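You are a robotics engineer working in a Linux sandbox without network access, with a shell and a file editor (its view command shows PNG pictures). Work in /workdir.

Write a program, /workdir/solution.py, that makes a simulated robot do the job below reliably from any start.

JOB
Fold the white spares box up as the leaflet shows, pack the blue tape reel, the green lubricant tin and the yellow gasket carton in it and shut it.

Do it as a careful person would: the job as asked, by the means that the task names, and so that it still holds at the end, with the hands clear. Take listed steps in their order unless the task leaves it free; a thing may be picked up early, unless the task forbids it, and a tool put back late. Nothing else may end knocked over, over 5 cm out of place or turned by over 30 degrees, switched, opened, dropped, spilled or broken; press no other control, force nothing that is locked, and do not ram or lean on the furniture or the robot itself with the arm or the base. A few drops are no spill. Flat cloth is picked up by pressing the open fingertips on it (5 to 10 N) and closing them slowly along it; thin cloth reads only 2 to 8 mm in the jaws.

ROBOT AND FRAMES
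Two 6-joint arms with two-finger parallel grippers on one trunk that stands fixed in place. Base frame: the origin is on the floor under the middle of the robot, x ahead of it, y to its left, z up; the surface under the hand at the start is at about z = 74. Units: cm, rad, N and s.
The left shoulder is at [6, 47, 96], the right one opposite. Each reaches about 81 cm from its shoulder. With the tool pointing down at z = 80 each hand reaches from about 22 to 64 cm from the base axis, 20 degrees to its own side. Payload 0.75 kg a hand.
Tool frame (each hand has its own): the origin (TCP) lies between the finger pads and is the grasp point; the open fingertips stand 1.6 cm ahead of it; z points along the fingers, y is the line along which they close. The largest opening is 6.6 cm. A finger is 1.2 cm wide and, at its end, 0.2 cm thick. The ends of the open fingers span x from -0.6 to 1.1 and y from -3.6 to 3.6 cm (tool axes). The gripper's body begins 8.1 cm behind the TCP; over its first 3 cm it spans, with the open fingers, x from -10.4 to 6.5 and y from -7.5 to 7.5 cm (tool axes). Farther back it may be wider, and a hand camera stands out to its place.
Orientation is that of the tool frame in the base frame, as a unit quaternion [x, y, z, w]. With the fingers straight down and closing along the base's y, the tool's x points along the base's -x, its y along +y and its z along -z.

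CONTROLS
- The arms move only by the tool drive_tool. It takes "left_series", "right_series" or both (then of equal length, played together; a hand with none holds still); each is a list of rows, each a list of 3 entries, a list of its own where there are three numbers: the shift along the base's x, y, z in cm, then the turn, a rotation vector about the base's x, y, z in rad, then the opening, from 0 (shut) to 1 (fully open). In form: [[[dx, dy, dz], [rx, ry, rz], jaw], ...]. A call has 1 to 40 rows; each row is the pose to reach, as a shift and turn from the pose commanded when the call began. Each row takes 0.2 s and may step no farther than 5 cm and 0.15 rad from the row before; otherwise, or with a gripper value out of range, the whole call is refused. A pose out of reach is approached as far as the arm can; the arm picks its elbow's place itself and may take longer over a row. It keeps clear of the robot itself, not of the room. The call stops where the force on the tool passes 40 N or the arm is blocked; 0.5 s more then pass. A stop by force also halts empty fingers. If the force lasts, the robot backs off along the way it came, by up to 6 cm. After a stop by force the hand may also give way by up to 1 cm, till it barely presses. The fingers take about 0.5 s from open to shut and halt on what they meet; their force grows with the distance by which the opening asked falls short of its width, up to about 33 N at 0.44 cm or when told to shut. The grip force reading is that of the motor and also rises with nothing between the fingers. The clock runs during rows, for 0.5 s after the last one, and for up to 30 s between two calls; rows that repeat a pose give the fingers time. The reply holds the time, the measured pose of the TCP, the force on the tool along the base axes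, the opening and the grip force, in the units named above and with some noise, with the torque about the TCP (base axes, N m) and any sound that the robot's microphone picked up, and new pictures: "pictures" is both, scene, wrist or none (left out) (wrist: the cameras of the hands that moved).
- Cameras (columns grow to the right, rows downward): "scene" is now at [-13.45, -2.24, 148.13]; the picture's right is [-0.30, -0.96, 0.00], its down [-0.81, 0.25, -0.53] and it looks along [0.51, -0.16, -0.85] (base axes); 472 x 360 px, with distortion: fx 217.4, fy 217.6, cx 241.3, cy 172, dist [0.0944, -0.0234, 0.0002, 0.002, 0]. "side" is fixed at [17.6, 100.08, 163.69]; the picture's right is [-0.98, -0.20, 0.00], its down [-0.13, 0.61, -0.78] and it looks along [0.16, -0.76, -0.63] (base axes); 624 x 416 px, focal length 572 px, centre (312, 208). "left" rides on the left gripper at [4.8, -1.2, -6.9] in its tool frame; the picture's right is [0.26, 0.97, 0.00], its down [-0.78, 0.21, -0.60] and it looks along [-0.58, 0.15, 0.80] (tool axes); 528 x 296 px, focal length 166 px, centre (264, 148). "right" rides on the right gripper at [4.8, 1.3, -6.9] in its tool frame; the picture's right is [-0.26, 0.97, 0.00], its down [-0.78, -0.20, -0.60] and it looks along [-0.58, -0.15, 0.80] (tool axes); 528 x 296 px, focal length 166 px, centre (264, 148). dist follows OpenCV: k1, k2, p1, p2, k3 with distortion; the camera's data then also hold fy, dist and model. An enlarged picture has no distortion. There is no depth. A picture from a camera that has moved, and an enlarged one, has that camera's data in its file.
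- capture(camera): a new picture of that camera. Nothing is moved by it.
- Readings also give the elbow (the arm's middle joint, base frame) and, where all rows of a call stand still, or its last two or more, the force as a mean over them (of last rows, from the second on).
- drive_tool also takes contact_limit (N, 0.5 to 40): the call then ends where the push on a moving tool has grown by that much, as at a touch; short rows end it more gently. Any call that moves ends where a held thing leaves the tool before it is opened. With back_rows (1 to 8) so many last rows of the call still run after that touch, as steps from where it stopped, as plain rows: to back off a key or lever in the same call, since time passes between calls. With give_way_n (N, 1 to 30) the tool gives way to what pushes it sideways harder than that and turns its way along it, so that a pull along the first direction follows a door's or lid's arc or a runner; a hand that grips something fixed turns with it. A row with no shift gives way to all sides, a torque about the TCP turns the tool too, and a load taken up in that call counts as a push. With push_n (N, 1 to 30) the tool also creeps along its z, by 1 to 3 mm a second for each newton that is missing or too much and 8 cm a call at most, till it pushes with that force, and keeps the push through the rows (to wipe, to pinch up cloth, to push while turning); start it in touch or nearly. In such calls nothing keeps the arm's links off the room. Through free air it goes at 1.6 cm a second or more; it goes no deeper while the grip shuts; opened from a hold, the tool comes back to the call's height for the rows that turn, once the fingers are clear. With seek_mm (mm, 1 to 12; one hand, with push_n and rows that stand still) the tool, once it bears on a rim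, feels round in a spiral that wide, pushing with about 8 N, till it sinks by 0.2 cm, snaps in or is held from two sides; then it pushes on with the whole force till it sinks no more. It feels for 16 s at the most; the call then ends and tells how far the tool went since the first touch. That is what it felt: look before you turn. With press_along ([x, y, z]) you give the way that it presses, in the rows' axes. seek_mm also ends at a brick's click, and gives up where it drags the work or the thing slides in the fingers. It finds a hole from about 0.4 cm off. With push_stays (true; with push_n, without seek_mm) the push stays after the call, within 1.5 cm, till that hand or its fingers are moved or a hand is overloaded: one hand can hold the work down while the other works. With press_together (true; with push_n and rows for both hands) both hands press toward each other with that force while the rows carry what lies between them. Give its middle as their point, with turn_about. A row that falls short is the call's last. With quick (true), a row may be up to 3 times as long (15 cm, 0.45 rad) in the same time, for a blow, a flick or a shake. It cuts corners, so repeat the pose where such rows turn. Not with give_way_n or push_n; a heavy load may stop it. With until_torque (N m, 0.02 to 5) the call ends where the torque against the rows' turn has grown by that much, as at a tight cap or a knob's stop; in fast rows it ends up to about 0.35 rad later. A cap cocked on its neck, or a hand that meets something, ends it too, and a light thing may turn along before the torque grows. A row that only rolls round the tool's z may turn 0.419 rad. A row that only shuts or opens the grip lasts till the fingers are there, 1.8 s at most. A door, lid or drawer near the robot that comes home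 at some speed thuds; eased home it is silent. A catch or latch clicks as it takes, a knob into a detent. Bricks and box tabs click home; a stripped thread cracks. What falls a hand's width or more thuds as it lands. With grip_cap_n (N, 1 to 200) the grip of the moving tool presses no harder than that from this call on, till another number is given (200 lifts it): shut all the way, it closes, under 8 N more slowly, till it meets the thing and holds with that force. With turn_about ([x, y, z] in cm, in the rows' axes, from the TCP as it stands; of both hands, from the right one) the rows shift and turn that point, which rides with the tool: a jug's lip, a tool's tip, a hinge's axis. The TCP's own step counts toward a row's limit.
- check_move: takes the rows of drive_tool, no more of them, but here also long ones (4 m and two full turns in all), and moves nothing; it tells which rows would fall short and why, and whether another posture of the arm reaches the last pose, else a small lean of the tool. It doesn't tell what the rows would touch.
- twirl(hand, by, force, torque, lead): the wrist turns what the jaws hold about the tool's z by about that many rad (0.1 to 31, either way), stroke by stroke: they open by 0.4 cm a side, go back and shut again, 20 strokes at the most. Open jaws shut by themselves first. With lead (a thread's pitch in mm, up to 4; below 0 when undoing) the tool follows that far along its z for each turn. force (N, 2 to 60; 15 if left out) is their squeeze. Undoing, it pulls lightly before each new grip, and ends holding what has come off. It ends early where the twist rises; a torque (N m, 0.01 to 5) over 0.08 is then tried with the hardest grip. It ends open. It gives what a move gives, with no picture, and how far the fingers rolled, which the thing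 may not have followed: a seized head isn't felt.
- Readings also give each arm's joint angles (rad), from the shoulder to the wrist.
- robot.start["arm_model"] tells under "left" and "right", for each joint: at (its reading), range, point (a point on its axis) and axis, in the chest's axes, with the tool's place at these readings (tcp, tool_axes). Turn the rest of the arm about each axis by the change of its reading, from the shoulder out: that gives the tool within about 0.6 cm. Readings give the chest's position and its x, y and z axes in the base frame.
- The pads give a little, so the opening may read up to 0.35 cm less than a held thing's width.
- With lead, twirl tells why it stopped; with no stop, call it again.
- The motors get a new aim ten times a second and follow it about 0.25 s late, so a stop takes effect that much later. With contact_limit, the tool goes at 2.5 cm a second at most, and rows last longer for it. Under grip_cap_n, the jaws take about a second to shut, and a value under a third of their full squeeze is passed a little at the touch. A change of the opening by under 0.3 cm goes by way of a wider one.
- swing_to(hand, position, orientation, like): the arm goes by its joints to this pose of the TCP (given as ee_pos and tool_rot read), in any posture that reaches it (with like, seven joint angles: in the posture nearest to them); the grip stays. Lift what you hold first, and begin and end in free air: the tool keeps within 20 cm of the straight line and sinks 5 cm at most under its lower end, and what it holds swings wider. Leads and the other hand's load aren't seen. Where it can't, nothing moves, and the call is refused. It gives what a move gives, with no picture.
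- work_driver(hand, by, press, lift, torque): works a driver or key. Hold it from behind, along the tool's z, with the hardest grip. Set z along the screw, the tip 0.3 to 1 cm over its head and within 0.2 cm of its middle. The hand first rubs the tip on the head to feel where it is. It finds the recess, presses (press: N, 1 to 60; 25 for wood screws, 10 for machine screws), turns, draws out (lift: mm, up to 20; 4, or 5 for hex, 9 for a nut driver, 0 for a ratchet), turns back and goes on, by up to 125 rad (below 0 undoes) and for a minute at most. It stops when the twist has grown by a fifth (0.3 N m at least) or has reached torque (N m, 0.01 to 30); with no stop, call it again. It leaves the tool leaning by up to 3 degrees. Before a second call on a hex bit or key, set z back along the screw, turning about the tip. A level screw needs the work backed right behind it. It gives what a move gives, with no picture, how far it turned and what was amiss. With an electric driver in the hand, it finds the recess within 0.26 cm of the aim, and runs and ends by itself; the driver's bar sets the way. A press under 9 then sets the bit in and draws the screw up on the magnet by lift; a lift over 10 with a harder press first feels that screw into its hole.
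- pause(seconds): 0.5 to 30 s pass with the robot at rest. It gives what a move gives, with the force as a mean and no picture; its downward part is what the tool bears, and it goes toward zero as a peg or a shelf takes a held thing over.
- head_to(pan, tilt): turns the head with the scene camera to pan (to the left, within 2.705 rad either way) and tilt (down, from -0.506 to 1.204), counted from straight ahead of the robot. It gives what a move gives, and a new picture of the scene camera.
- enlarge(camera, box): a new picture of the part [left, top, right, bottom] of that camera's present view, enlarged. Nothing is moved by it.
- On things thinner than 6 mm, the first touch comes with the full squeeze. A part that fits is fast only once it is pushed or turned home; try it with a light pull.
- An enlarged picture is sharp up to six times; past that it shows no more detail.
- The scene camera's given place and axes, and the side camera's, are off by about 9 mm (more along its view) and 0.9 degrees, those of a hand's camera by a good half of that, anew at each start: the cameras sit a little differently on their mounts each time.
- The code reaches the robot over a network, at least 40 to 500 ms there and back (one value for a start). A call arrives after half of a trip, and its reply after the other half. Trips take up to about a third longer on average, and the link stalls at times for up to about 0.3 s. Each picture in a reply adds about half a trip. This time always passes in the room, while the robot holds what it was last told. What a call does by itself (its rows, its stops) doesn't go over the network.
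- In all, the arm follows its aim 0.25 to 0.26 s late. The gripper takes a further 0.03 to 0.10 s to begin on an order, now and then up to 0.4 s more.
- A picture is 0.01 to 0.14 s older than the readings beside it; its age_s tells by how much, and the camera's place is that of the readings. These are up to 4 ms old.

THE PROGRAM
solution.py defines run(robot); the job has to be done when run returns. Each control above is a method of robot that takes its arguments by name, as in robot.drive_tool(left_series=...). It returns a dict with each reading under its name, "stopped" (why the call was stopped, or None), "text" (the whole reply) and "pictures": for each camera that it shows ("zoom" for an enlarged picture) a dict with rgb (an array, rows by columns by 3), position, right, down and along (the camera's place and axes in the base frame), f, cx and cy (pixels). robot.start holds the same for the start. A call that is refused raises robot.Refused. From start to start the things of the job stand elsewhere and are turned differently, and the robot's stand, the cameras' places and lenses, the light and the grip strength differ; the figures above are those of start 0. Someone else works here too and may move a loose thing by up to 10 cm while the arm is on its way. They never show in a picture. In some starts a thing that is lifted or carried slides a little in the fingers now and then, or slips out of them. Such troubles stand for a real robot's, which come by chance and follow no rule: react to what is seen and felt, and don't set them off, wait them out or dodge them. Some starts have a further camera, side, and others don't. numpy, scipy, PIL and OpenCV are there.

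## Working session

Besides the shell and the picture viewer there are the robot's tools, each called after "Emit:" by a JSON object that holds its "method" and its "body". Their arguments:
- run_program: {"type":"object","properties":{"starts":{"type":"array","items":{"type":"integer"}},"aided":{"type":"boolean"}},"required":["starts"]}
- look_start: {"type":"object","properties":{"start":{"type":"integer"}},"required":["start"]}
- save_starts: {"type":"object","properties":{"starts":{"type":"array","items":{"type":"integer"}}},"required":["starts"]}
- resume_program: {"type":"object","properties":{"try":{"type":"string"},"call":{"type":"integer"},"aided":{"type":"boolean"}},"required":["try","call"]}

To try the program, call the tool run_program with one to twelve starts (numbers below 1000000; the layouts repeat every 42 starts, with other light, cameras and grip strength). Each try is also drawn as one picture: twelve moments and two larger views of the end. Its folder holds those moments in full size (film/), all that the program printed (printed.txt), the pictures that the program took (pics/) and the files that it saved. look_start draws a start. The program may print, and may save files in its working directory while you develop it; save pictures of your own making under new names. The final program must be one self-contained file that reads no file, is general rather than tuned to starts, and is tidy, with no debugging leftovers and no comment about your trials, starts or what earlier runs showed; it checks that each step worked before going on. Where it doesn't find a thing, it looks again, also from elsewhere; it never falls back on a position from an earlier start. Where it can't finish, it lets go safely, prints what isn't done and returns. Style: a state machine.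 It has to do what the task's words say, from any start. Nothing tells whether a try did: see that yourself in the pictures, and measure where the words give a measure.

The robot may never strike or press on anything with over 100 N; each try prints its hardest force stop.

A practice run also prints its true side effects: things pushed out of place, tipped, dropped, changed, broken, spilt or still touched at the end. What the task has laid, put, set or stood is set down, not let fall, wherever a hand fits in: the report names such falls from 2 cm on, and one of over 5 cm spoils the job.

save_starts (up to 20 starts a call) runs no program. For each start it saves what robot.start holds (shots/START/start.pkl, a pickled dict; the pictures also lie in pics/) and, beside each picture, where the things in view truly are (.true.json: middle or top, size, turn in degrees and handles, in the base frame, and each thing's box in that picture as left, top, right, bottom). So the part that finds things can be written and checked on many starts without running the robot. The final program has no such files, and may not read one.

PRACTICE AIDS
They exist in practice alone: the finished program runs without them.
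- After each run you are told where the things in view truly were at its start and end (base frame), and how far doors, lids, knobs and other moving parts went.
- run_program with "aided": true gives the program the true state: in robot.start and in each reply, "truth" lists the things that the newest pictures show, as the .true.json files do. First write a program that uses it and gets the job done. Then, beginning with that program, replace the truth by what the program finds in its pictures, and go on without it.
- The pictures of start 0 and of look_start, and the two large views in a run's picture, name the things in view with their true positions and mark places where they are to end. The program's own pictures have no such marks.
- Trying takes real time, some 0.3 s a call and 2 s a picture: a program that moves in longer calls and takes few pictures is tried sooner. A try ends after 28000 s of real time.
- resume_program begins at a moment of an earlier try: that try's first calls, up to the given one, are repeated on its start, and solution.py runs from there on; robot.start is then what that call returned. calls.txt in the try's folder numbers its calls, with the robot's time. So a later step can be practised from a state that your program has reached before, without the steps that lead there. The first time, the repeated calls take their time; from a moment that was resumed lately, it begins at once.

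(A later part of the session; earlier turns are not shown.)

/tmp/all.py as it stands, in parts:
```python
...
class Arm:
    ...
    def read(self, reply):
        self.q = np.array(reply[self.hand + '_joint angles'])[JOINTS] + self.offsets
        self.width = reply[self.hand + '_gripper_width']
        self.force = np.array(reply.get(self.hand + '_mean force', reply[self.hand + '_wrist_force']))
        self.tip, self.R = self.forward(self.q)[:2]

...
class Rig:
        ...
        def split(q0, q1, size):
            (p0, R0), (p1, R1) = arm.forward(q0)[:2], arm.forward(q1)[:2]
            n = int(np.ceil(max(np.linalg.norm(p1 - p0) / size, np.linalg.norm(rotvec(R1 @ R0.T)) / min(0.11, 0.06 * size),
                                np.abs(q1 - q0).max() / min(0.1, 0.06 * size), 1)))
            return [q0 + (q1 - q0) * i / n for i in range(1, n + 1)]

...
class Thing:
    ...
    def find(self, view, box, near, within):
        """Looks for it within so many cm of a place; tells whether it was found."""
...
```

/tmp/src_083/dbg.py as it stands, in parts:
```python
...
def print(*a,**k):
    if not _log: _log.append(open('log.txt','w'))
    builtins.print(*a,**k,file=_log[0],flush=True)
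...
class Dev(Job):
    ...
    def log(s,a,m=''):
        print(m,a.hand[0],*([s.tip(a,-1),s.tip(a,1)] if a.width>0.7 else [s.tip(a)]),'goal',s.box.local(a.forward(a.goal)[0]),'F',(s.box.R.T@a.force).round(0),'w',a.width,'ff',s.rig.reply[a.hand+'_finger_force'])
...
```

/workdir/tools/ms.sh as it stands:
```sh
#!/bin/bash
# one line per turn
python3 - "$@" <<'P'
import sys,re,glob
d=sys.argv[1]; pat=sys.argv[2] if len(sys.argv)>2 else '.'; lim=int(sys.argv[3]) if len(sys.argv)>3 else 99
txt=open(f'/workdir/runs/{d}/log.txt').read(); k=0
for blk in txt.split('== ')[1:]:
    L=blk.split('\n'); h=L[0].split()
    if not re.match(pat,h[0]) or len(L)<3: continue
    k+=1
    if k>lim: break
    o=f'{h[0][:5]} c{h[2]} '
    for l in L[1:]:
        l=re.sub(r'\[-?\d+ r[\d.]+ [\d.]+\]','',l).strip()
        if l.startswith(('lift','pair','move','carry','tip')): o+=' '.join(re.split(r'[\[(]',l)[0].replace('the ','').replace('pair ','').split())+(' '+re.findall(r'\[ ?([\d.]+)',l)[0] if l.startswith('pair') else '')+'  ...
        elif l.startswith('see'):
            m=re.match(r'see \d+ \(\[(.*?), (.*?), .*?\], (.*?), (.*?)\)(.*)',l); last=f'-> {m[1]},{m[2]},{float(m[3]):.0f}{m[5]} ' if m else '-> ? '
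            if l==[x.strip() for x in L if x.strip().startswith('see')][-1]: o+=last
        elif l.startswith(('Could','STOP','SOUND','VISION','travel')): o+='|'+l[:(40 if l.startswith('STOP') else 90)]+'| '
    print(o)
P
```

```bash
cd /workdir; cat src/arm.py; cat src/head.py
```

```text
# ---------------------------------------------------------------- arms
JOINTS = [0, 1, 3, 4, 5, 6]
STIFFNESS = np.array([43, 265, 227, 10.4, 37, 10.4]) * 100      # of the joints, N cm / rad
FRICTION = np.array([4, 10, 6, 3, 2.4, 5.5]) / 1000             # how far a moving joint trails its command, rad
WEIGHT, WEIGHT_BACK = 9.3, 20.6                                 # the hand sags under this load, so far behind its tips


class Arm:
    """One arm: its kinematics, what was last commanded, and how its readings differ from the truth."""

    def __init__(self, start, hand):
        model = start['arm_model'][hand]
        chest, origin = np.array(start['chest axes']).T, np.array(start['chest position'])
        self.hand = hand
        self.home = np.array(model['at'])[JOINTS]
        self.limits = np.array(model['range'])[JOINTS] + [0.04, -0.04]
        self.points = np.array(model['point'])[JOINTS] @ chest.T + origin
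        self.axes = np.array([unit(chest @ a) for a in np.array(model['axis'])[JOINTS]])
        self.R0 = Rot.from_matrix(chest @ np.array(model['tool_axes']).T).as_matrix()
        self.p0 = chest @ model['tcp'] + origin + self.R0 @ TIP
        self.offsets = np.zeros(6)      # true joint angles less their readings
        self.mount = np.zeros(6)        # true hand camera less its given place, in tool axes
        self.read(start)
        self.jaw = min(1.0, self.width / OPENING)
        self.restart()

    def read(self, reply):
        self.q = np.array(reply[self.hand + '_joint angles'])[JOINTS] + self.offsets
        self.width = reply[self.hand + '_gripper_width']
        self.force = np.array(reply.get(self.hand + '_mean force', reply[self.hand + '_wrist_force']))
        self.tip, self.R = self.forward(self.q)[:2]

    def restart(self):
        """Begins anew from the measured pose, in which the hand is taken to bear on nothing."""
        self.goal = self.q.copy()
        self.trail = np.zeros(6)
        self.push, self.pushing = np.zeros(3), 0
        self.sent = self.command(self.q)

    def torques(self, q, force, at):
        return self.jacobian(q).T @ np.r_[force, np.cross(self.forward(q)[1] @ at, force)]

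    def command(self, q, width=0.0, pushing=True):
        """The joint angles to command, so that the hand is at the true posture q and the finger `pushing` pushes."""
        load = self.torques(q, self.push * pushing, [0, self.pushing * width / 2, 0]) + self.torques(q, [0, 0, WEIGHT], [0, 0, -WEIGHT_BACK])
        return q - self.offsets + self.trail * FRICTION + load / STIFFNESS

    def advance(self, q):
        self.trail = np.clip(self.trail + (q - self.goal) / 0.002, -1, 1)
        self.goal = q.copy()

    def forward(self, q):
        """Fingertip place, tool axes, and the joints' places and axes."""
        R, t, points, dirs = np.eye(3), np.zeros(3), [], []
        for point, axis, angle in zip(self.points, self.axes, q - self.home):
            points.append(R @ point + t)
            dirs.append(R @ axis)
            step = turn(axis * angle)
            t, R = t + R @ (point - step @ point), R @ step
        return R @ self.p0 + t, R @ self.R0, np.array(points), np.array(dirs)

    def jacobian(self, q):
        tip, _, points, dirs = self.forward(q)
        return np.r_[np.cross(dirs, tip - points).T, dirs.T]

    def solve(self, tip, R, seed):
        """Joint angles near the seed for this pose, or None."""
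        q = np.array(seed, float)
        for _ in range(50):
            p, S, points, dirs = self.forward(q)
            error = np.r_[tip - p, 20 * rotvec(R @ S.T)]
            if np.linalg.norm(error) < 0.02:
                return q
            J = np.r_[np.cross(dirs, p - points).T, 20 * dirs.T]
            step = np.linalg.solve(J.T @ J + 0.5 * np.eye(6), J.T @ error)
            q = np.clip(q + step * min(1, 0.4 / np.abs(step).max()), *self.limits.T)
        return None

    def strain(self, tip, R, seed):
        """Joint angles for a place at the edge of the reach, with the tool leaning a little from R, or None."""
        q = np.array(seed, float)
        low, high = self.limits.T.copy()
        low[2] = max(low[2], min(0.3, q[2]))
        for _ in range(60):
            p, S = self.forward(q)[:2]
            error, J = np.r_[tip - p, 2 * rotvec(R @ S.T)], self.jacobian(q) * np.repeat([1, 2], 3)[:, None]
            way = J.T @ error
            J[:, ((q <= low) & (way < 0)) | ((q >= high) & (way > 0))] = 0
            q = np.clip(q + np.linalg.solve(J.T @ J + 4 * np.eye(6), J.T @ error), low, high)
        return q if np.linalg.norm(error[:3]) < 0.2 and np.linalg.norm(error[3:]) < 0.5 else None

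    def posture(self, tip, R):
        """Joint angles for this pose with the elbow up and the forearm rolled least, or None."""
        wrist = tip - R[:, 2] * np.linalg.norm(self.p0 - self.points[4]) - self.points[1]
        if np.linalg.norm(wrist) > 60.0:
            return None
        was = self.points[4] - self.points[1]
        seed = np.array([0, 0.6, 1.3, 0, 1.0, 0])
        seed[0] = self.home[0] + self.axes[0, 2] * (np.arctan2(wrist[1], wrist[0]) - np.arctan2(was[1], was[0]))
        S, dirs = self.forward(seed)[1::2]
        x = S.T @ R[:, 0]
        seed[5] = np.clip(np.arctan2(x[1], x[0]) * np.sign(dirs[5] @ S[:, 2]), -2.9, 2.9)
        return self.solve(tip, R, seed)

    def finger(self, side):
        """The tip of the finger on the tool's +y (1) or -y (-1) side."""
        return self.tip + side * self.width / 2 * self.R[:, 1]

    def view(self, pic, q=None, slack=(0.12, 0.005), offsets=None):
        """The hand camera's picture, placed where the camera truly is."""
        q = self.q if q is None else q
        tip, R = self.forward(q)[:2]
        read_tip, read_R = self.forward(q - self.offsets)[:2]
        view = View(pic, slack, tip)
        mount = turn(self.mount[3:])
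        view.R = R @ mount @ read_R.T @ view.R
        view.eye = tip + R @ (self.mount[:3] + mount @ read_R.T @ (view.eye - read_tip))
        return view


class Rig:
    """Both arms. Moves are given as true joint angles."""

    def __init__(self, robot):
        self.robot = robot
        self.arms = {hand: Arm(robot.start, hand) for hand in HANDS}
        self.reply, self.clicks = robot.start, 0

    def take(self, reply):
        self.reply = reply
        self.clicks += sum(line.count('click') for line in reply.get('text', '').splitlines() if line.startswith('heard'))
        for arm in self.arms.values():
            arm.read(reply)
        return reply

    def play(self, series, **options):
        """Plays {arm: [(joint angles to command, jaw), ...]}; returns why it was stopped, or None."""
        count = max(len(rows) for rows in series.values())
        series = {arm: (rows + rows[-1:] * count)[:count] for arm, rows in series.items()}
        for _ in range(count // 40 + 6):
            for arm, rows in series.items():
                tip0, R0 = arm.forward(arm.sent)[:2]
                out = []
                for q, jaw in rows[:40]:
                    tip, R = arm.forward(q)[:2]
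                    shift = tip - tip0 - (R - R0) @ TIP
                    out.append([shift.tolist(), rotvec(R @ R0.T).tolist(), float(np.clip(jaw, 0, 1))])
                options[arm.hand + '_series'] = out
                arm.sent, arm.jaw = q.copy(), jaw
            stopped = self.take(self.robot.drive_tool(**options))['stopped']
            slipped = re.search(r'row (\d+).*left the tool', stopped or '')
            if stopped and not slipped:
                break
            for arm, rows in series.items():
                series[arm] = rows[max(int(slipped[1]), 1) - 1 if slipped else 40:]
                if slipped or 'approached as far' in self.reply['text']:
                    arm.sent = arm.command(arm.q, arm.width, pushing=not slipped)
                    series[arm][:0] = [(q, jaw) for first, jaw in series[arm][:1] for q in np.linspace(arm.sent, first, 5)[1:-1]]
            if not any(series.values()):
                return None
        for arm in self.arms.values():
            if arm in series or 'force' in stopped:
                arm.restart()
        return stopped

    def rows(self, arm, path, widths, pushes, step, hold=0):
        """Rows (joint angles to command, jaw) through true postures, none much longer than `step`."""
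        def split(q0, q1, size):
            (p0, R0), (p1, R1) = arm.forward(q0)[:2], arm.forward(q1)[:2]
            n = int(np.ceil(max(np.linalg.norm(p1 - p0) / size, np.linalg.norm(rotvec(R1 @ R0.T)) / min(0.11, 0.06 * size),
                                np.abs(q1 - q0).max() / min(0.1, 0.06 * size), 1)))
            return [q0 + (q1 - q0) * i / n for i in range(1, n + 1)]

        rows = [(arm.sent, arm.jaw)]
        for waypoint, width, arm.push in zip(path, np.broadcast_to(widths, len(path)), np.broadcast_to(pushes, (len(path), 3))):
            commands, was = [rows[-1][0]], rows[-1][1] * OPENING
            for q in split(arm.goal, waypoint, step):
                arm.advance(q)
                commands += split(commands[-1], arm.command(q, width or arm.width), step + 0.5)
            stages = max(1, int(abs(width - was) / 0.5))      # the jaw is quicker than the arm, so it follows in stages
            shares = np.floor(np.linspace(0, stages, len(commands))[1:]) / stages
            rows += [(c, (was + share * (width - was)) / OPENING) for c, share in zip(commands[1:], shares)]
        return rows[1:] + rows[-1:] * hold

    def line(self, arm, poses, seed=None):
        """True joint angles along straight lines through these (tip, R); R may be None to keep it."""
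        q = arm.goal if seed is None else seed
        out = []
        for tip, R in poses:
            p0, R0 = arm.forward(q)[:2]
            R = R0 if R is None else R
            spin = rotvec(R @ R0.T)
            n = int(np.ceil(max(np.linalg.norm(tip - p0) / 2.0, np.linalg.norm(spin) / 0.1, 1)))
            for i in range(1, n + 1):
                goal = (p0 + (tip - p0) * i / n, turn(spin * i / n) @ R0, q)
                q = arm.solve(*goal)
                q = arm.strain(*goal) if q is None else q
                if q is None:
                    raise Failed(f'the {arm.hand} hand cannot reach {np.round(tip, 1)}')
                out.append(q)
        return out

    def follow(self, arm, path, step=1.0, width=None, push=None, hold=0, **options):
        """Goes through true joint angles; the opening to ask and the push are one for all or one for each."""
        rows = self.rows(arm, path, arm.jaw * OPENING if width is None else width, arm.push if push is None else push, step, hold)
        return self.play({arm: rows}, **options)

    def move(self, arm, *poses, **options):
        return self.follow(arm, self.line(arm, poses), **options)

    def shift(self, arm, by, **options):
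        return self.move(arm, (arm.forward(arm.goal)[0] + by, None), **options)

    def anchor(self, arm):
        """Takes the measured posture for the goal of the command that stands."""
        arm.goal = arm.q.copy()
        arm.sent = arm.command(arm.q, arm.width)

    def settle(self, arm, within=0.12, tries=3):
        """Leads the command on till the fingertips are at their goal."""
        goal = arm.goal
        tip, R = arm.forward(goal)[:2]
        for _ in range(tries):
            if max(np.linalg.norm(tip - arm.tip), 8 * np.linalg.norm(rotvec(R @ arm.R.T))) < within:
                return True
            self.anchor(arm)
            self.follow(arm, [goal])
        return False

    def grip(self, arm, width, hold=1, **options):
        return self.follow(arm, [arm.goal], width=width, hold=hold, **options)

    def bear(self, arm, force, finger=0, **options):
        """Lets the fingertips, or the one on this side, push with this force where they are."""
        arm.trail = np.clip(arm.trail + arm.torques(arm.goal, force - arm.push, np.zeros(3)) / STIFFNESS / FRICTION, -1, 1)
        arm.push, arm.pushing = np.array(force, float), finger
        return self.follow(arm, [arm.goal], **options)
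"""Folds the white spares box, packs three things in it and shuts it. Units: cm, degrees for creases, else rad."""
import re
from collections import Counter
from contextlib import suppress
from copy import copy
from functools import cache, partial
from itertools import product

import cv2
import numpy as np
from scipy.spatial import cKDTree
from scipy.spatial.transform import Rotation as Rot

TABLE = 74.0
HANDS = ('left', 'right')
TIP = np.array([0.3, 0.0, 1.6])      # the middle of the fingertips, from the TCP in tool axes
OPENING = 6.6
U, V, UP = np.eye(3)


class Failed(Exception):
    """A step that could not be done."""


def turn(rotvec):
    return cv2.Rodrigues(np.array(rotvec, float))[0]


def rotvec(R):
    return Rot.from_matrix(R).as_rotvec()


def unit(v):
    v = np.array(v, float)
    return v / np.linalg.norm(v)


def axes(z, x):
    """The tool's axes with the fingers along z and the hand camera's side toward x."""
    z = unit(z)
    x = unit(np.array(x, float) - z * np.dot(x, z))
    return np.c_[x, np.cross(z, x), z]


def lean(degrees, toward):
    """The direction that leans so far from straight down toward a level direction."""
    t = np.radians(degrees)
    return np.r_[unit(toward[:2]) * np.sin(t), -np.cos(t)]
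```

```bash
cd /workdir; cat > tools/rolls.py <<'E'
import sys,re
for d in sys.argv[1:]:
    txt=open(f'/workdir/runs/{d}/log.txt').read()
    blks=[b for b in txt.split('== ')[1:] if 'pair roll' in b]
    for b in blks[:int(__import__('os').environ.get('N',1))]:
        print('##',d,b.split('\n')[0])
        for l in b.split('\n')[1:]:
            if 'price' in l or 'track' in l: continue
            l=re.sub(r'\s+',' ',l).replace('[ ','[').replace(' ]',']').replace('. ',' ').replace('.]',']')
            if l.startswith('[') and l.count('[')>8:
                parts=re.findall(r'\[[^\]]*\] \[[^\]]*\] \[[^\]]*\] \[[^\]]*\]',l)
                for p in parts[-6:]: print('   ',p)
                l=l[l.rfind(parts[-1])+len(parts[-1]):]
            if l.strip(): print('  ',l[:150])
E
python3 tools/rolls.py 083_start1 083_start12 083_start9 083_start16 083_start20 083_start5 083_start27; head -5 runs/083_start20/calls.txt; grep -n "^40[7-9]\|^41[0-1]" runs/083_start20/calls.txt | cut -c1-200; grep "^== front" runs/083_start20/log.txt | head -3
```

```text
## 083_start1 front call 550 t 1337 real 994 spot [32.4  5.5  3.   0. ]
    pair roll the front wall right [10 5.3 3.7 2] [-3 -1 6] hold [0 3.4 0.43] [-0.32 -0.42 -0.85] 5.0
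    [-10.1 6.3] [-9.9 6.2] [-12.6 2.9] [-3 -3 2]
    [-7.1 6.8] [-7.1 6.7] [-9.8 3.5] [-2 -5 1]
    [-5 6.3] [-4.9 6.4] [-7.6 3.1] [-5 -4 5]
    [-3.6 5.2] [-3.5 5.4] [-6.5 2.9] [-5 -9 9]
    [-3.1 3.5] [-2.9 3.5] [-6.1 2.3] [-3 -4 6]
    [-3.3 2.1] [-3.5 2] [-6.3 1.5] [-3 -3 4]
    STOP 578 stopped in row 1 (right hand): the held thing left the tool; the commanded pose is now the measured one
    STOP 579 stopped in row 2 (right hand): the held thing left the tool; the commanded pose is now the measured one
    STOP 581 stopped in row 6 (right hand): the held thing left the tool; the commanded pose is now the measured one
    r [-2.86 -6.51 1.52] [-2.84 -3.85 1.52] goal [-3 -4.73 1.45] F [-3 -6 2] w 2.66 ff 2.4
    r [-3.15 -6.63 2.34] [-3.16 -3.27 1.28] goal [-3 -5.17 1.74] F [-2 -4 3] w 3.52 ff 0.8
    r [-3.25 -5.28 1.93] [-3.25 -4 1.55] goal [-3 -5.17 1.74] F [-0 -3 6] w 1.34 ff 29.3
    r [-3.31 -5.26 1.84] [-3.29 -3.98 1.48] goal [-3.25 -4.64 1.74] F [0 -5 17] w 1.33 ff 16.1
    SOUND 588 heard: click, click
    r [-3.44 -5.36 1.3] [-3.43 -3.93 0.89] goal [-3.25 -4.64 1.74] F [2 -1 13] w 1.48 ff 8.6
    see 595 ([32.0, 8.2, 74.1], 3.0, 0) sideR 90 sideL 90 earFL 90 front 89 top 79 inner 100
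    VISION err [0.1 0.1 0.1 0] {'top': -14, 'inner': -28, 'earFL': -7} 5s
## 083_start12 front call 450 t 1092 real 792 spot [34.9  1.8  3.5  0. ]
    pair roll the front wall right [8.9 4.2 3.6 2] [-3 -1 6] hold [0 3.4 0.43] [-0.32 -0.42 -0.85] 5.0
    [-9.9 6.3] [-9.7 6.4] [-12.4 3.2] [-3 -4 3]
    [-7.1 6.8] [-7 6.9] [-9.7 3.7] [-4 -4 3]
    [-5 6.3] [-5.1 6.3] [-7.9 3.1] [-3 -5 6]
    [-3.6 5.2] [-3.6 5.1] [-6.5 2.6] [-4 -5 6]
    [-3.1 3.5] [-3.1 3.2] [-6.3 2] [-3 -2 5]
    [-3.3 2.1] [-3.4 2.1] [-6.3 1.6] [-2 -1 4]
    STOP 481 stopped in row 5 (right hand): the held thing left the tool; the commanded pose is now the measured one
    r [-2.87 -6.54 1.61] [-2.86 -3.87 1.61] goal [-3 -4.72 1.45] F [-1 -2 3] w 2.67 ff 2.1
    r [-3.27 -6.53 2.3] [-3.28 -3.18 1.25] goal [-3 -5.16 1.74] F [-3 -7 3] w 3.51 ff 2.0
    r [-3.37 -5.11 2.02] [-3.36 -3.88 1.66] goal [-3 -5.16 1.74] F [1 -1 9] w 1.28 ff 30.3
    r [-3.42 -5.16 1.87] [-3.41 -3.9 1.51] goal [-3.37 -4.5 1.84] F [2 -2 18] w 1.31 ff 14.4
    SOUND 488 heard: click, click
    r [-3.48 -5.25 1.56] [-3.47 -3.93 1.18] goal [-3.37 -4.5 1.84] F [2 -2 15] w 1.37 ff 10.8
    see 495 ([34.5, 4.3, 74.1], 4.0, 0) sideR 90 earFR 90 front 89 top 80 inner 99
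    VISION err [-0.1 0.1 -0.1 0] {'top': -35, 'inner': -10, 'earFR': -10} 5s
## 083_start9 front call 534 t 1402 real 1012 spot [35.   2.1  3.5  0. ]
    pair roll the front wall right [11.1 5 4.6 1.8] [-3 -1 6] hold [-1.5 2.2 0.43] [-0.43 -0.52 -0.74] 5.0
    [-9.9 6.3] [-9.8 6.3] [-12.5 3.1] [-3 -5 2]
    [-7.1 6.8] [-6.9 6.8] [-9.6 3.6] [-2 -5 3]
    [-5 6.3] [-5 6.4] [-7.7 3.2] [-4 -4 5]
    [-3.6 5.2] [-3.5 5.2] [-6.4 2.7] [-7 -7 9]
    [-3.1 3.5] [-3.1 3.7] [-6.3 2.5] [-4 -3 5]
    [-3.3 2.1] [-3.5 1.8] [-6.3 1.3] [-3 -3 5]
    STOP 563 stopped in row 5 (right hand): the held thing left the tool; the commanded pose is now the measured one
    r [-2.86 -6.26 1.39] [-2.84 -3.54 1.39] goal [-3 -4.72 1.45] F [-0 -2 -0] w 2.72 ff 7.6
    r [-3.1 -6.81 2.3] [-3.13 -3.48 1.24] goal [-3 -5.16 1.74] F [-5 -8 2] w 3.49 ff 1.8
    r [-3.45 -5.35 1.67] [-3.45 -4.33 1.36] goal [-3 -5.16 1.74] F [-1 -3 5] w 1.06 ff 33.2
    r [-3.78 -5.22 1.01] [-3.76 -4 0.67] goal [-3.45 -4.84 1.52] F [3 1 9] w 1.27 ff 16.9
    r [-3.91 -5.33 0.86] [-3.88 -4 0.49] goal [-3.45 -4.84 1.52] F [1 0 6] w 1.38 ff 11.8
    r [-4.01 -5.31 0.84] [-3.99 -3.97 0.46] goal [-3.45 -4.84 1.52] F [2 2 5] w 1.39 ff 8.3
    see 578 ([32.9, 4.3, 74.1], 4.0, 0) sideR 89 sideL 89 earFR 89 earFL 89 front 52 top 32 inner 71
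    VISION err [-0.3 -0.1 -0.9 0] {'inner': 9, 'top': -6, 'earFR': -10} 6s
## 083_start16 front call 629 t 1641 real 1382 spot [35.2  4.   3.3  0. ]
    pair roll the front wall right [16.2 11.5 3.7 2] [-3 -1 6] hold [0 3.4 0.43] [-0.31 -0.43 -0.85] 5.0
    [-9.6 6.4] [-9.3 6.6] [-12 3.4] [-2 -4 3]
    [-7.1 6.8] [-7 6.8] [-9.7 3.6] [-2 -5 4]
    [-5 6.3] [-4.9 6.3] [-7.6 3.1] [-4 -5 4]
    [-3.6 5.2] [-3.4 5.3] [-6.4 2.8] [-5 -4 7]
    [-3.1 3.5] [-2.8 4.6] [-6 3.3] [-9 -10 18]
    [-3.3 2.1] [-3.7 0.8] [-6.6 0.4] [-3 -2 3]
    r [-2.84 -6.82 1.19] [-2.81 -4.04 1.17] goal [-3 -4.73 1.45] F [-3 -4 1] w 2.78 ff 4.5
    STOP 659 stopped in row 2 (right hand): the held thing left the tool; the commanded pose is now the measured one
    r [-2.96 -6.99 2.71] [-2.94 -3.64 1.66] goal [-3 -5.17 1.74] F [-4 -6 2] w 3.52 ff 1.2
    r [-3.24 -5.43 2.07] [-3.23 -4.55 1.81] goal [-3 -5.17 1.74] F [-0 -2 4] w 0.92 ff 19.9
    r [-3.48 -5.46 1.33] [-3.46 -4.41 1.04] goal [-3.23 -4.99 1.94] F [2 0 9] w 1.09 ff 16.2
    r [-3.57 -5.66 1.1] [-3.54 -4.45 0.76] goal [-3.23 -4.99 1.94] F [1 -1 6] w 1.25 ff 11.0
    r [-3.82 -5.77 0.93] [-3.8 -4.46 0.55] goal [-3.23 -4.99 1.94] F [-0 -2 5] w 1.37 ff 7.6
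    see 673 ([34.3, 4.9, 74.1], 2.0, 0) sideR 89 sideL 89 earFR 89 front 52 top 32 inner 68
    VISION err [0.1 -0.1 0.1 0] {'inner': -59, 'top': 55, 'front': -4, 'earFL': -3, 'earFR': -6} 5s
## 083_start20 front call 409 t 1106 real 846 spot [33.7  3.8 -0.8  0. ]
    pair roll the front wall right [11.5 3.6 7.7 2.7] [-3 -1 0] hold [-1.5 3.4 0.43] [-0.13 -0.66 -0.74] 1.0
    [-12 6.3] [-12.3 6.2] [-15 3] [-2 -3 4]
    [-10 6.3] [-9.9 6.3] [-12.6 3.2] [-3 -4 3]
    [-7.1 6.8] [-7 6.8] [-9.7 3.6] [-2 -5 3]
    [-5 6.3] [-5.1 6.2] [-7.8 3] [-3 -4 5]
    [-3.6 5.2] [-3.7 5.3] [-6.6 2.8] [-6 -10 8]
    [-3.1 3.5] [-2.9 3.6] [-6.3 2.3] [-3 -4 5]
    STOP 431 stopped in row 3 (right hand): the held thing left the tool; the commanded pose is now the measured one
   [-3.3 2.1] [-3.4 2.8] [-6.3 2.2] [-2 -6 6] r [-2.87 -6.37 1.44] [-2.85 -3.74 1.43] goal [-3 -4.73 1.45] F [-3 -7 4] w 2.63 ff 1.5
    r [-3.15 -6.72 1.92] [-3.15 -3.35 0.86] goal [-3 -5.17 1.74] F [-3 -11 2] w 3.53 ff 2.3
    r [-3.31 -5.26 1.6] [-3.31 -4.06 1.23] goal [-3 -5.17 1.74] F [-2 -7 7] w 1.26 ff 31.0
    r [-3.44 -5.26 0.9] [-3.43 -3.82 0.48] goal [-3.31 -4.66 1.42] F [1 -1 9] w 1.5 ff 15.0
    r [-3.45 -5.3 0.79] [-3.44 -3.84 0.36] goal [-3.31 -4.66 1.42] F [4 7 10] w 1.52 ff 11.2
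    r [-3.45 -5.31 0.79] [-3.44 -3.84 0.36] goal [-3.31 -4.66 1.42] F [1 -1 9] w 1.53 ff 7.2
    see 450 ([34.4, 4.9, 74.1], 0.0, 0) sideR 88 sideL 88 earFR 89 earFL 89 front 52 top 33 inner 70
    VISION err [-0.1 0.1 0.3 0] {'inner': 11, 'top': -10, 'earFL': -6, 'earFR': -3} 4s
## 083_start5 front call 554 t 1486 real 1149 spot [35.1  3.9 12.6  0. ]
    pair roll the front wall right [15.3 10.6 3.7 2] [-3 -1 6] hold [0 3.4 0.43] [-0.38 -0.37 -0.85] 5.0
    [-11.9 6.3] [-12.1 6.3] [-14.9 3.1] [-5 -3 2]
    [-9.9 6.3] [-9.6 6.5] [-12.3 3.2] [-4 -2 3]
    [-7.1 6.8] [-6.8 6.9] [-9.6 3.7] [-3 -3 3]
    [-5 6.3] [-5 6.3] [-7.8 3.1] [-5 -4 5]
    [-3.6 5.2] [-3.5 5] [-6.5 2.5] [-6 -3 6]
    [-3.1 3.5] [-3 3.6] [-6.3 2.3] [-5 -4 4]
    STOP 578 stopped in row 5 (right hand): the held thing left the tool; the commanded pose is now the measured one
   [-3.3 2.1] [-3.2 2.4] [-6.2 1.9] [2 1 6] STOP 583 stopped in row 5 (right hand): the held thing left the tool; the commanded pose is now the measured 
    STOP 584 stopped in row 4 (right hand): the held thing left the tool; the commanded pose is now the measured one
    r [-2.84 -6.35 1.84] [-2.84 -3.64 1.85] goal [-3 -4.72 1.45] F [-5 -7 5] w 2.71 ff 2.6
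    r [-3 -6.69 2.04] [-2.98 -3.31 0.99] goal [-3 -5.17 1.74] F [3 2 4] w 3.54 ff 2.0
    r [-3.2 -5.32 1.61] [-3.18 -4.01 1.23] goal [-3 -5.17 1.74] F [-2 -4 9] w 1.37 ff 22.0
    SOUND 590 heard: click, click
    r [-3.23 -5.31 1.42] [-3.19 -3.98 1.05] goal [-3.19 -4.67 1.42] F [4 -0 18] w 1.38 ff 13.6
    see 598 ([34.4, 6.6, 74.1], 12.0, 0) sideR 90 sideL 90 earFR 90 earFL 90 front 89 top 79 inner 100
    VISION err [-0 0.1 0.2 0] {'top': 13, 'earFL': -4, 'inner': -34, 'front': -4, 'earFR': -8} 5s
## 083_start27 front call 442 t 1061 real 811 spot [35.1  2.2  2.7  0. ]
    pair roll the front wall right [8.9 4.3 3.6 2] [-3 -1 6] hold [0 3.4 0.43] [-0.31 -0.43 -0.85] 5.0
    [-9.8 6.4] [-9.6 6.4] [-12.2 3.2] [-3 -4 3]
    [-7.1 6.8] [-7 6.8] [-9.6 3.6] [-2 -6 4]
    [-5 6.3] [-4.9 6.3] [-7.7 3.1] [-3 -5 5]
    [-3.6 5.2] [-3.3 5.3] [-6.3 2.7] [-4 -3 7]
    [-3.1 3.5] [-3.2 3.5] [-6.5 2.2] [-5 -3 5]
    [-3.3 2.1] [-3.4 2.3] [-6.1 1.8] [-4 -5 7]
    r [-2.54 -6.37 1.5] [-2.51 -3.64 1.51] goal [-3 -4.73 1.45] F [-2 -3 4] w 2.73 ff 1.7
    r [-3.07 -7.1 1.88] [-3.07 -3.67 0.79] goal [-3 -5.17 1.74] F [-5 -8 2] w 3.6 ff 3.0
    r [-3.14 -5.69 1.56] [-3.13 -4.26 1.13] goal [-3 -5.17 1.74] F [-1 -4 9] w 1.5 ff 16.8
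    SOUND 474 heard: click, click
    r [-3.3 -5.58 1.39] [-3.27 -4.21 1] goal [-3.14 -4.98 1.35] F [4 2 17] w 1.42 ff 12.9
    see 481 ([35.1, 5.0, 74.1], 2.0, 0) sideL 90 earFR 90 earFL 90 front 89 top 79 inner 100
    VISION err [-0.1 0.2 -0.1 0] {'top': -52, 'inner': 5, 'earFR': -6} 4s
1 6.7 s drive_tool
2 13.9 s drive_tool
3 15.4 s head_to
4 17.9 s enlarge
5 21.3 s drive_tool
407:407 1106.5 s enlarge
408:408 1106.8 s enlarge
409:409 1107.1 s enlarge
410:410 1115.7 s drive_tool
411:411 1117.1 s drive_tool
== front call 409 t 1106 real 846 spot [33.7  3.8 -0.8  0. ]
== front call 450 t 1189 real 912 spot [33.4  5.2  0.3  0. ]
== front call 462 t 1217 real 928 spot [35.1  2.   2.9  0. ]
```

```bash
cd /workdir; head -30 runs/090_start20/log.txt | cut -c1-200; ls runs/090_start20 runs/090_start20/film | head -40; sed -n '405,412p' runs/090_start20/calls.txt; tools/ms.sh 083_start20 "surv|clear|sides|ears|crease" 30 | cut -c1-180
```

```text
resume ('083_start20', 409)
   track False 0.06
   track False 0.05
   track True 0.91
   see 416 ([26.8, 4.2, 74.2], -81.0, 0) 
   VISION err [0.1 0.  0.4 0. ] {} 14s
== front call 416 t 1090 real 18 spot [ 26.    4.4 -80.6   0. ]
      price [35.  2.  3.  0.] 9.0
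 l [-0.16  2.94  0.21] goal [-0.01  3.    0.38] F [ 2. -1. 15.] w 0.0 ff 25.8
   track False 0.82
   see 426 ([36.1, 2.1, 74.1], -81.0, 0) 
   VISION err [-0.   0.  -0.1  0. ] {} 0s
== front call 426 t 1127 real 37 spot [ 35.1   2.3 -81.1   0. ]
runs/090_start20:
base.pkl
calls.txt
ck0416.pkl
ck0426.pkl
film
film.png
log.txt
look0409.pkl
look0425.pkl
pics
printed.txt
solution.py

runs/090_start20/film:
00_0s.png
01_45s.png
02_75s.png
03_126s.png
04_187s.png
05_237s.png
06_336s.png
07_421s.png
08_627s.png
09_877s.png
10_974s.png
11_1127s.png
405 1085.0 s drive_tool
406 1089.0 s drive_tool
407 1089.3 s enlarge
408 1089.6 s enlarge
409 1089.9 s enlarge
410 1090.2 s enlarge
411 1090.8 s enlarge
412 1091.4 s enlarge
surve c0 
clear c24 move blue tape reel right 0.5 -> 30.1,7.5,-86 |VISION err [ 0.   0.  -0.4  0. ] {} 0s| 
sides c48 lift sideR left 0.9 -> 30.1,5.9,-86 sideR 0 |VISION err [ 0.1  0.  -0.   0. ] {} 1s| 
sides c68 lift sideR left 1.7 -> 30.2,5.0,-86 sideR 0 |VISION err [ 0.1  0.1 -0.2  0. ] {} 1s| 
sides c83 lift sideR right 1.8 -> 30.1,3.0,-85 sideR 0 |VISION err [ 0.1  0.  -0.1  0. ] {} 1s| 
sides c98 lift sideR right 0.6 -> 30.0,1.2,-85 sideR 0 |VISION err [0.  0.  0.1 0. ] {} 1s| 
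sides c113 lift sideR right 0.4 -> 29.9,0.5,-85 sideR 2 |VISION err [ 0.   0.  -0.1  0. ] {} 1s| 
sides c132 lift sideR right 0.3 -> 29.9,1.3,-85 sideR 13 |VISION err [0.  0.1 0.3 0. ] {} 1s| 
sides c148 fold sideR right 1.6 -> 29.8,1.5,-85 sideR 94 earBR -41 earFR -41 |VISION err [0.  0.  0.4 0. ] {} 6s| 
sides c178 lift sideL left 0.4 -> 30.1,0.7,-83 sideL 13 |VISION err [ 0.  -0.   0.1  0. ] {} 1s| 
sides c194 fold sideL left 2.6 -> 29.9,0.5,-83 sideL 93 earBL -40 earFL -40 |VISION err [ 0.1 -0.   0.2  0. ] {} 6s| 
ears c225 carry box left 0.1 -> 38.0,4.8,-90 |VISION err [-0.1  0.1  0.2  0. ] {} 0s| 
ears c234 fold earFL left 5.1 -> 37.7,4.4,-89 sideL 88 earBL -35 earFL 85 |VISION err [-0.   0.   0.2  0. ] {} 4s| 
ears c259 fold earFR right 3.3 -> 37.4,4.6,-90 sideR 86 sideL 82 earBR -32 earFR 84 |VISION err [-0.1  0.1  0.4  0. ] {} 3s| 
ears c285 fold earBR right 2.2 -> 37.1,4.9,-90 sideR 81 earBR 86 |VISION err [-0.1  0.  -0.   0. ] {} 3s| 
ears c310 fold earBL left 3.2 -> 36.9,4.6,-90 sideR 77 sideL 78 earBL 86 |VISION err [-0.1  0.   0.2  0. ] {} 4s| 
creas c332 carry box right 3.6 -> 35.0,1.7,0 |VISION err [-0.1  0.1  0.   0. ] {} 0s| 
creas c343 lift inner right 0.5 -> 35.0,1.6,-2 inner 4 |VISION err [-0.1  0.  -0.1  0. ] {} 1s| 
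creas c362 lift inner right 0.5 -> 35.1,3.1,-3 inner 11 |VISION err [-0.1  0.1  0.4  0. ] {} 1s| 
creas c381 crease front wall right 2.3 -> 34.8,3.5,-1 front 20 top 25 inner 12 |VISION err [-0.2  0.1 -0.2  0. ] {'front': 4, 'inner': 7, 'top': -15} 4s| 
```

```bash
cd /workdir; cat > /tmp/pre.py <<'E'
import pickle,glob,re,sys
for d in sorted(glob.glob('/workdir/runs/08[0-3]_start*')):
    txt=open(d+'/log.txt').read()
    ang={}
    for b in txt.split('== ')[1:]:
        if 'pair roll' in b:
            post=[l for l in b.split('\n') if l.strip().startswith('see')]
            print(d[-12:],{k:ang.get(k) for k in ('sideL','sideR','earFL','earFR','front','top','inner')},'click' in b, post and post[-1][post[-1].find(')')+1:])
            break
        for l in b.split('\n'):
            if l.strip().startswith('see'):
                for k,v in re.findall(r'(\w+) (-?\d+)',l[l.find(')')+1:]): ang[k]=int(v)
E
python3 /tmp/pre.py; sed -n 1,75p src/vision.py
```

```text
s/082_start0 {'sideL': 90, 'sideR': 86, 'earFL': 87, 'earFR': 82, 'front': None, 'top': None, 'inner': 10} False  sideR 89 earFR 93 earFL 92 front 52 top 49 inner 12
/082_start10 {'sideL': 89, 'sideR': 90, 'earFL': 85, 'earFR': 84, 'front': None, 'top': None, 'inner': 9} False  earFR 88 earFL 88 front 58 top 76 inner 41
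/082_start23 {'sideL': 80, 'sideR': 76, 'earFL': 87, 'earFR': 93, 'front': None, 'top': None, 'inner': 11} False  sideR 90 sideL 90 earFR 89 front 51 top 56 inner 52
s/082_start9 {'sideL': 75, 'sideR': 92, 'earFL': 87, 'earFR': 85, 'front': None, 'top': None, 'inner': 13} True  sideL 90 earFR 90 earFL 90 front 89 top 80 inner 99
s/083_start1 {'sideL': 80, 'sideR': 80, 'earFL': 86, 'earFR': 88, 'front': 22, 'top': 23, 'inner': 13} True  sideR 90 sideL 90 earFL 90 front 89 top 79 inner 100
/083_start12 {'sideL': 87, 'sideR': 87, 'earFL': 88, 'earFR': 83, 'front': 19, 'top': 24, 'inner': 13} True  sideR 90 earFR 90 front 89 top 80 inner 99
/083_start16 {'sideL': 79, 'sideR': 76, 'earFL': 88, 'earFR': 84, 'front': 15, 'top': 26, 'inner': 13} False  sideR 89 sideL 89 earFR 89 front 52 top 32 inner 68
/083_start20 {'sideL': 78, 'sideR': 77, 'earFL': 85, 'earFR': 84, 'front': 20, 'top': 25, 'inner': 12} False  sideR 88 sideL 88 earFR 89 earFL 89 front 52 top 33 inner 70
/083_start27 {'sideL': 78, 'sideR': 88, 'earFL': 87, 'earFR': 84, 'front': 21, 'top': 27, 'inner': 10} True  sideL 90 earFR 90 earFL 90 front 89 top 79 inner 100
s/083_start5 {'sideL': 82, 'sideR': 78, 'earFL': 85, 'earFR': 80, 'front': 23, 'top': 24, 'inner': 14} True  sideR 90 sideL 90 earFR 90 earFL 90 front 89 top 79 inner 100
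s/083_start9 {'sideL': 80, 'sideR': 79, 'earFL': 93, 'earFR': 78, 'front': 23, 'top': 20, 'inner': 18} False  sideR 89 sideL 89 earFR 89 earFL 89 front 52 top 32 inner 71
# ---------------------------------------------------------------- the card model
# Box frame: origin on the table under the middle of the base, u to the right, v toward the lid, w up.
CARD = 0.28


def mirror(points):
    return [(-u, v) for u, v in points][::-1]


def both(points):
    return points + mirror(points)


_SIDE = [(9.15, -5.57), (13.52, -5.57), (13.52, 5.57), (9.15, 5.57)]
_EAR_B = [(9.42, 5.57), (13.37, 5.57), (13.37, 8.55), (12.32, 10.56), (9.42, 10.56)]
_EAR_F = [(9.42, -5.57), (9.42, -11.09), (12.32, -11.09), (13.37, -9.1), (13.37, -5.57)]
_WING = [(8.7, 10.8), (9.3, 10.9), (10.0, 11.3), (11.0, 12.45), (12.25, 14.6), (12.25, 18.92), (8.7, 20.27)]
# name: (parent, a point of the crease, its axis, outline)
PANELS = {
    'base': (None, (0, 0), (1, 0), both([(9.15, -5.91), (9.15, 5.91)])),
    'sideR': ('base', (9.15, 0), (0, -1), _SIDE),
    'sideL': ('base', (-9.15, 0), (0, 1), mirror(_SIDE)),
    'earBR': ('sideR', (11, 5.57), (1, 0), _EAR_B),
    'earBL': ('sideL', (-11, 5.57), (1, 0), mirror(_EAR_B)),
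    'earFR': ('sideR', (11, -5.57), (-1, 0), _EAR_F),
    'earFL': ('sideL', (-11, -5.57), (-1, 0), mirror(_EAR_F)),
    'front': ('base', (0, -5.91), (-1, 0), both([(9.3, -10.22), (9.3, -5.91)])),
    'top': ('front', (0, -10.22), (-1, 0), both([(8.9, -10.88), (8.9, -10.22)])),
    'inner': ('top', (0, -10.88), (-1, 0), both([(8.7, -14.92), (8.9, -10.88)])),
    'back': ('base', (0, 5.91), (1, 0), both([(9.15, 5.91), (9.15, 10.22)])),
    'lid': ('back', (0, 10.22), (1, 0), both([(8.8, 10.22), (8.8, 21.0)])),
    'wingR': ('lid', (8.7, 15), (0, -1), _WING),
    'wingL': ('lid', (-8.7, 15), (0, 1), mirror(_WING)),
    'flap': ('lid', (0, 21.0), (1, 0), both([(8.2, 21.0), (7.1, 24.45)])),
}
NAMES = list(PANELS)
HINGES = NAMES[1:]


def lineage(name):
    return [] if name == 'base' else lineage(PANELS[name][0]) + [name]


def panel_frames(angles):
    """For each panel the turn and shift that carry its flat points to the folded box; 'tilt' tips it over its back crease."""
    R, pivot = turn([-np.radians(angles.get('tilt', 0.0)), 0, 0]), np.array([*PANELS['back'][1], CARD / 2])
    frames = {'base': (R, pivot - R @ pivot)}
    for name in HINGES:
        parent, point, axis, _ = PANELS[name]
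        R0, t0 = frames[parent]
        pivot = np.array([*point, CARD / 2])
        R = turn(np.array([*axis, 0.0]) * np.radians(angles.get(name, 0.0)))
        frames[name] = (R0 @ R, t0 + R0 @ (pivot - R @ pivot))
    return frames


def folded(angles, name, u, v, w=CARD / 2):
    R, t = panel_frames(angles)[name]
    return R @ np.array([u, v, w]) + t


def _half_planes(name):
    poly = cv2.convexHull(np.array(PANELS[name][3], np.float32))[:, 0].astype(float)
    d = np.roll(poly, -1, 0) - poly
    normal = np.c_[d[:, 1], -d[:, 0]] / np.linalg.norm(d, axis=1)[:, None]
    return np.resize(np.c_[normal, -np.sum(normal * poly, 1)], (7, 3)).T


HALF_PLANES = np.array([_half_planes(name) for name in NAMES])
MOVED_BY = np.array([[h in lineage(name) for h in HINGES] for name in NAMES])


def _outline_samples(spacing=0.5):
    """Points round each panel: (panel, u, v, direction along the edge, whether it is a cut edge and no crease)."""
    rows = []
```

```bash
cd /workdir; tools/ms.sh 083_start5 "clear" 8 | cut -c1-200; tools/ms.sh 083_start5 "pack" 5 | cut -c1-260; awk '/^== clear/{c++} /^== sides/{exit} c>=1' runs/083_start5/log.txt | grep -v "price\|track" | cut -c1-200 | head -60; grep -m3 -B8 -A2 "^== clear" runs/083_start5/log.txt | grep thing | head -3; cat runs/083_start5/printed.txt | head
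```

```text
clear c22 move yellow gasket carton right 3.0 -> 33.5,28.4,-73 |VISION err [ 0.  -0.  -0.3  0. ] {} 0s| 
clear c44 move green lubricant tin right 6.1 |Could not clear the work place: the green lubricant tin is not where it was| -> 33.5,28.4,-73 |VISION err [ 0.  -0.  -0.3  0. ] {} 0s| 
clear c50 move green lubricant tin right 5.9 -> 33.5,28.4,-73 |VISION err [ 0.  -0.  -0.3  0. ] {} 0s| 
clear c71 move blue tape reel left 15.0 -> 33.5,28.4,-73 |VISION err [ 0.  -0.  -0.3  0. ] {} 0s| 
clear c95 move blue tape reel right 4.7 -> 33.5,28.4,-73 |VISION err [ 0.  -0.  -0.3  0. ] {} 0s| 
pack c805 move blue tape reel right 2.5 |STOP 815 stopped in row 8 (right hand): | |STOP 816 stopped in row 5 (right hand): | |STOP 817 stopped in row 9 (right hand): | |STOP 820 stopped in row 9 (right hand): | -> 34.3,1.8,-6 |VISION err [ 0.1 -0.1 -0.3  0. ]
pack c823 move blue tape reel right 8.2 |Could not pack the things: the blue tape reel is not where it was| -> 34.3,1.8,-6 |VISION err [ 0.1 -0.1 -0.3  0. ] {} 0s| 
pack c830 move blue tape reel right 8.2 |Could not pack the things: the blue tape reel is not where it was| -> 34.3,1.8,-6 |VISION err [ 0.1 -0.1 -0.3  0. ] {} 0s| 
pack c837 move blue tape reel right 8.2 |Could not pack the things: the blue tape reel is not where it was| -> 34.3,1.8,-6 |VISION err [ 0.1 -0.1 -0.3  0. ] {} 0s| 
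pack c844 move blue tape reel right 7.9 |Could not pack the things: the blue tape reel is not where it was| -> 34.3,1.8,-6 |VISION err [ 0.1 -0.1 -0.3  0. ] {} 0s| 
== clear call 22 t 96 real 73 spot [ 33.7  28.2 -72.8   0. ]
   move yellow gasket carton right 3.0 [33.43 -0.88 74.1 ] -> [ 53.  -32.5  74.1] spin -0.03 [ 0.  0. -1.]
   thing yellow gasket carton [33.01 -0.92 74.1 ] [0.15, 0.39, 0.42] err [ 0.18 -0.03] -1 local [27.62 -9.31  0.  ]
 r [ 28.75 -10.81   0.07] [26.46 -7.39  0.1 ] goal [27.62 -9.32  0.3 ] F [-4.  5. -1.] w 4.12 ff 11.3
 r [ 28.66 -10.76   2.44] [26.35 -7.35  2.49] goal [27.62 -9.32  2.3 ] F [-1.  1.  0.] w 4.12 ff 10.9
 r [64.82 -1.44  4.08] [62.83  2.17  4.06] goal [63.7   0.43  4.1 ] F [ 0. -6.  0.] w 4.12 ff 10.8
 r [64.75 -1.53  1.41] [62.75  2.07  1.38] goal [63.7   0.42  1.5 ] F [ 0.  3. -4.] w 4.12 ff 10.7
 r [64.74 -1.36  0.41] [62.75  2.25  0.41] goal [63.7   0.42  0.3 ] F [-0.  1.  2.] w 4.12 ff 11.1
   thing yellow gasket carton [ 52.63 -32.59  74.1 ] [0.14, 0.36, 0.42, 0.63] err [ 0.1 -0. ] -2 local [63.67  0.06  0.  ]
   see 44 ([33.5, 28.4, 74.1], -73.0, 0) 
   VISION err [ 0.  -0.  -0.3  0. ] {} 0s
== clear call 44 t 144 real 108 spot [ 33.8  28.2 -72.8   0. ]
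   move green lubricant tin right 6.1 [39.94  7.16 74.1 ] -> [ 29.  -31.   74.1] spin 0.3 [ 0.02  0.41 -0.91]
Could not clear the work place: the green lubricant tin is not where it was
   see 50 ([33.5, 28.4, 74.1], -73.0, 0) 
   VISION err [ 0.  -0.  -0.3  0. ] {} 0s
== clear call 50 t 161 real 119 spot [ 33.8  28.2 -72.8   0. ]
   move green lubricant tin right 5.9 [43.58  3.31 74.1 ] -> [ 29.  -31.   74.1] spin 0.38 [ 0.16  0.38 -0.91]
   thing green lubricant tin [43.3   3.45 74.1 ] [0.15] err [0.37 0.34] 0 local [26.46  1.79  0.  ]
 r [27.41  3.4   0.48] [24.69  0.12  0.48] goal [26.35  1.87  0.52] F [ 2. -3.  2.] w 4.26 ff 10.3
 r [27.61  3.63  2.69] [24.88  0.36  2.69] goal [26.35  1.88  2.52] F [-6.  9. -3.] w 4.26 ff 10.5
 r [ 55.71 -19.98   4.42] [ 54.37 -24.02   4.4 ] goal [ 54.99 -22.03   4.32] F [ 1.  3. -3.] w 4.26 ff 10.4
 r [ 55.64 -20.11   1.82] [ 54.31 -24.16   1.82] goal [ 54.99 -22.03   1.72] F [1. 2. 2.] w 4.26 ff 10.5
 r [ 55.65 -20.24   0.52] [ 54.3  -24.28   0.55] goal [ 54.99 -22.03   0.52] F [ 1. -1.  3.] w 4.26 ff 10.9
   thing green lubricant tin [ 28.84 -31.25  74.1 ] [0.17] err [0.21 0.33] 0 local [ 55.33 -22.29   0.  ]
   see 71 ([33.5, 28.4, 74.1], -73.0, 0) 
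   VISION err [ 0.  -0.  -0.3  0. ] {} 0s
== clear call 71 t 201 real 145 spot [ 33.8  28.2 -72.8   0. ]
   move blue tape reel left 15.0 [51.24  8.81 74.1 ] -> [30.5 -5.5 74.1] spin -0.43 [ 0.13 -0.17 -0.98]
   thing blue tape reel [50.48  8.57 74.1 ] [0.14] err [-0.15  0.05] 0 local [23.7  10.15 -0.  ]
 l [24.7   7.84  0.44] [22.97 12.66  0.45] goal [23.77 10.18  0.41] F [-6. -4.  2.] w 5.12 ff 10.6
 l [24.66  7.86  2.47] [22.93 12.64  2.49] goal [23.78 10.18  2.41] F [ 0.  0. -4.] w 5.08 ff 10.2
 l [ 31.07 -15.64   4.39] [ 31.49 -10.58   4.4 ] goal [ 31.29 -13.1    4.22] F [-8. -1.  0.] w 5.08 ff 10.5
 l [ 31.12 -15.67   1.73] [ 31.54 -10.6    1.73] goal [ 31.29 -13.1    1.61] F [1. 0. 3.] w 5.08 ff 10.2
 l [ 31.13 -15.64   0.49] [ 31.54 -10.58   0.5 ] goal [ 31.29 -13.1    0.41] F [ 2. -0.  2.] w 5.08 ff 10.4
   thing blue tape reel [30.25 -5.61 74.1 ] [0.13] err [-0.18  0.17] 0 local [ 31.26 -13.37   0.  ]
   see 95 ([33.5, 28.4, 74.1], -73.0, 0) 
   VISION err [ 0.  -0.  -0.3  0. ] {} 0s
== clear call 95 t 242 real 169 spot [ 33.8  28.2 -72.8   0. ]
   move blue tape reel right 4.7 [30.25 -5.61 74.1 ] -> [ 29.  -38.5  74.1] spin 0.01 [ 0.  0. -1.]
   thing blue tape reel [30.48 -5.85 74.1 ] [0.17] err [ 0.05 -0.07] 0 local [ 31.55 -13.21   0.  ]
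 r [ 32.57 -10.93   0.22] [ 30.89 -15.67   0.22] goal [ 31.56 -13.22   0.3 ] F [ 2. -3.  3.] w 5.03 ff 10.0
 r [ 32.32 -10.78   4.14] [ 30.59 -15.5    4.15] goal [ 31.55 -13.21   4.1 ] F [-5.  5. -3.] w 5.03 ff 10.7
 r [ 63.2  -21.97   3.97] [ 61.51 -26.71   3.97] goal [ 62.3  -24.29   4.1 ] F [1. 1. 2.] w 5.03 ff 10.7
 r [ 63.17 -21.95   1.36] [ 61.49 -26.69   1.35] goal [ 62.3  -24.29   1.5 ] F [-0.  2.  2.] w 5.03 ff 10.6
 r [ 63.2  -21.93   0.2 ] [ 61.52 -26.67   0.19] goal [ 62.3  -24.29   0.3 ] F [-0.  1.  4.] w 5.03 ff 10.4
   thing blue tape reel [ 28.83 -38.46  74.1 ] [0.17, 0.48, 0.51, 0.31] err [ 0.1  -0.07] 0 local [ 62.21 -24.44   0.  ]
   see 116 ([33.5, 28.4, 74.1], -73.0, 0) 
   VISION err [ 0.  -0.  -0.3  0. ] {} 0s
== clear call 116 t 278 real 192 spot [ 33.8  28.2 -72.8   0. ]
   thing blue tape reel [51.24  8.81 74.1 ] [0.15, 0.52, 0.51, 0.56] err [0.61 0.3 ] 0 local [23.72 10.98  0.  ]
   thing green lubricant tin [39.94  7.16 74.1 ] [0.11] err [0.61 0.15] 0 local [21.95 -0.3   0.  ]
   thing yellow gasket carton [33.43 -0.88 74.1 ] [0.1, 0.32, 0.44, 0.37] err [0.6 0. ] -3 local [27.71 -8.9   0.  ]
pack real 1755 survey1 clear6 sides10 ears7 crease8 front3 back3 wings8 tuck3 pack20
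```

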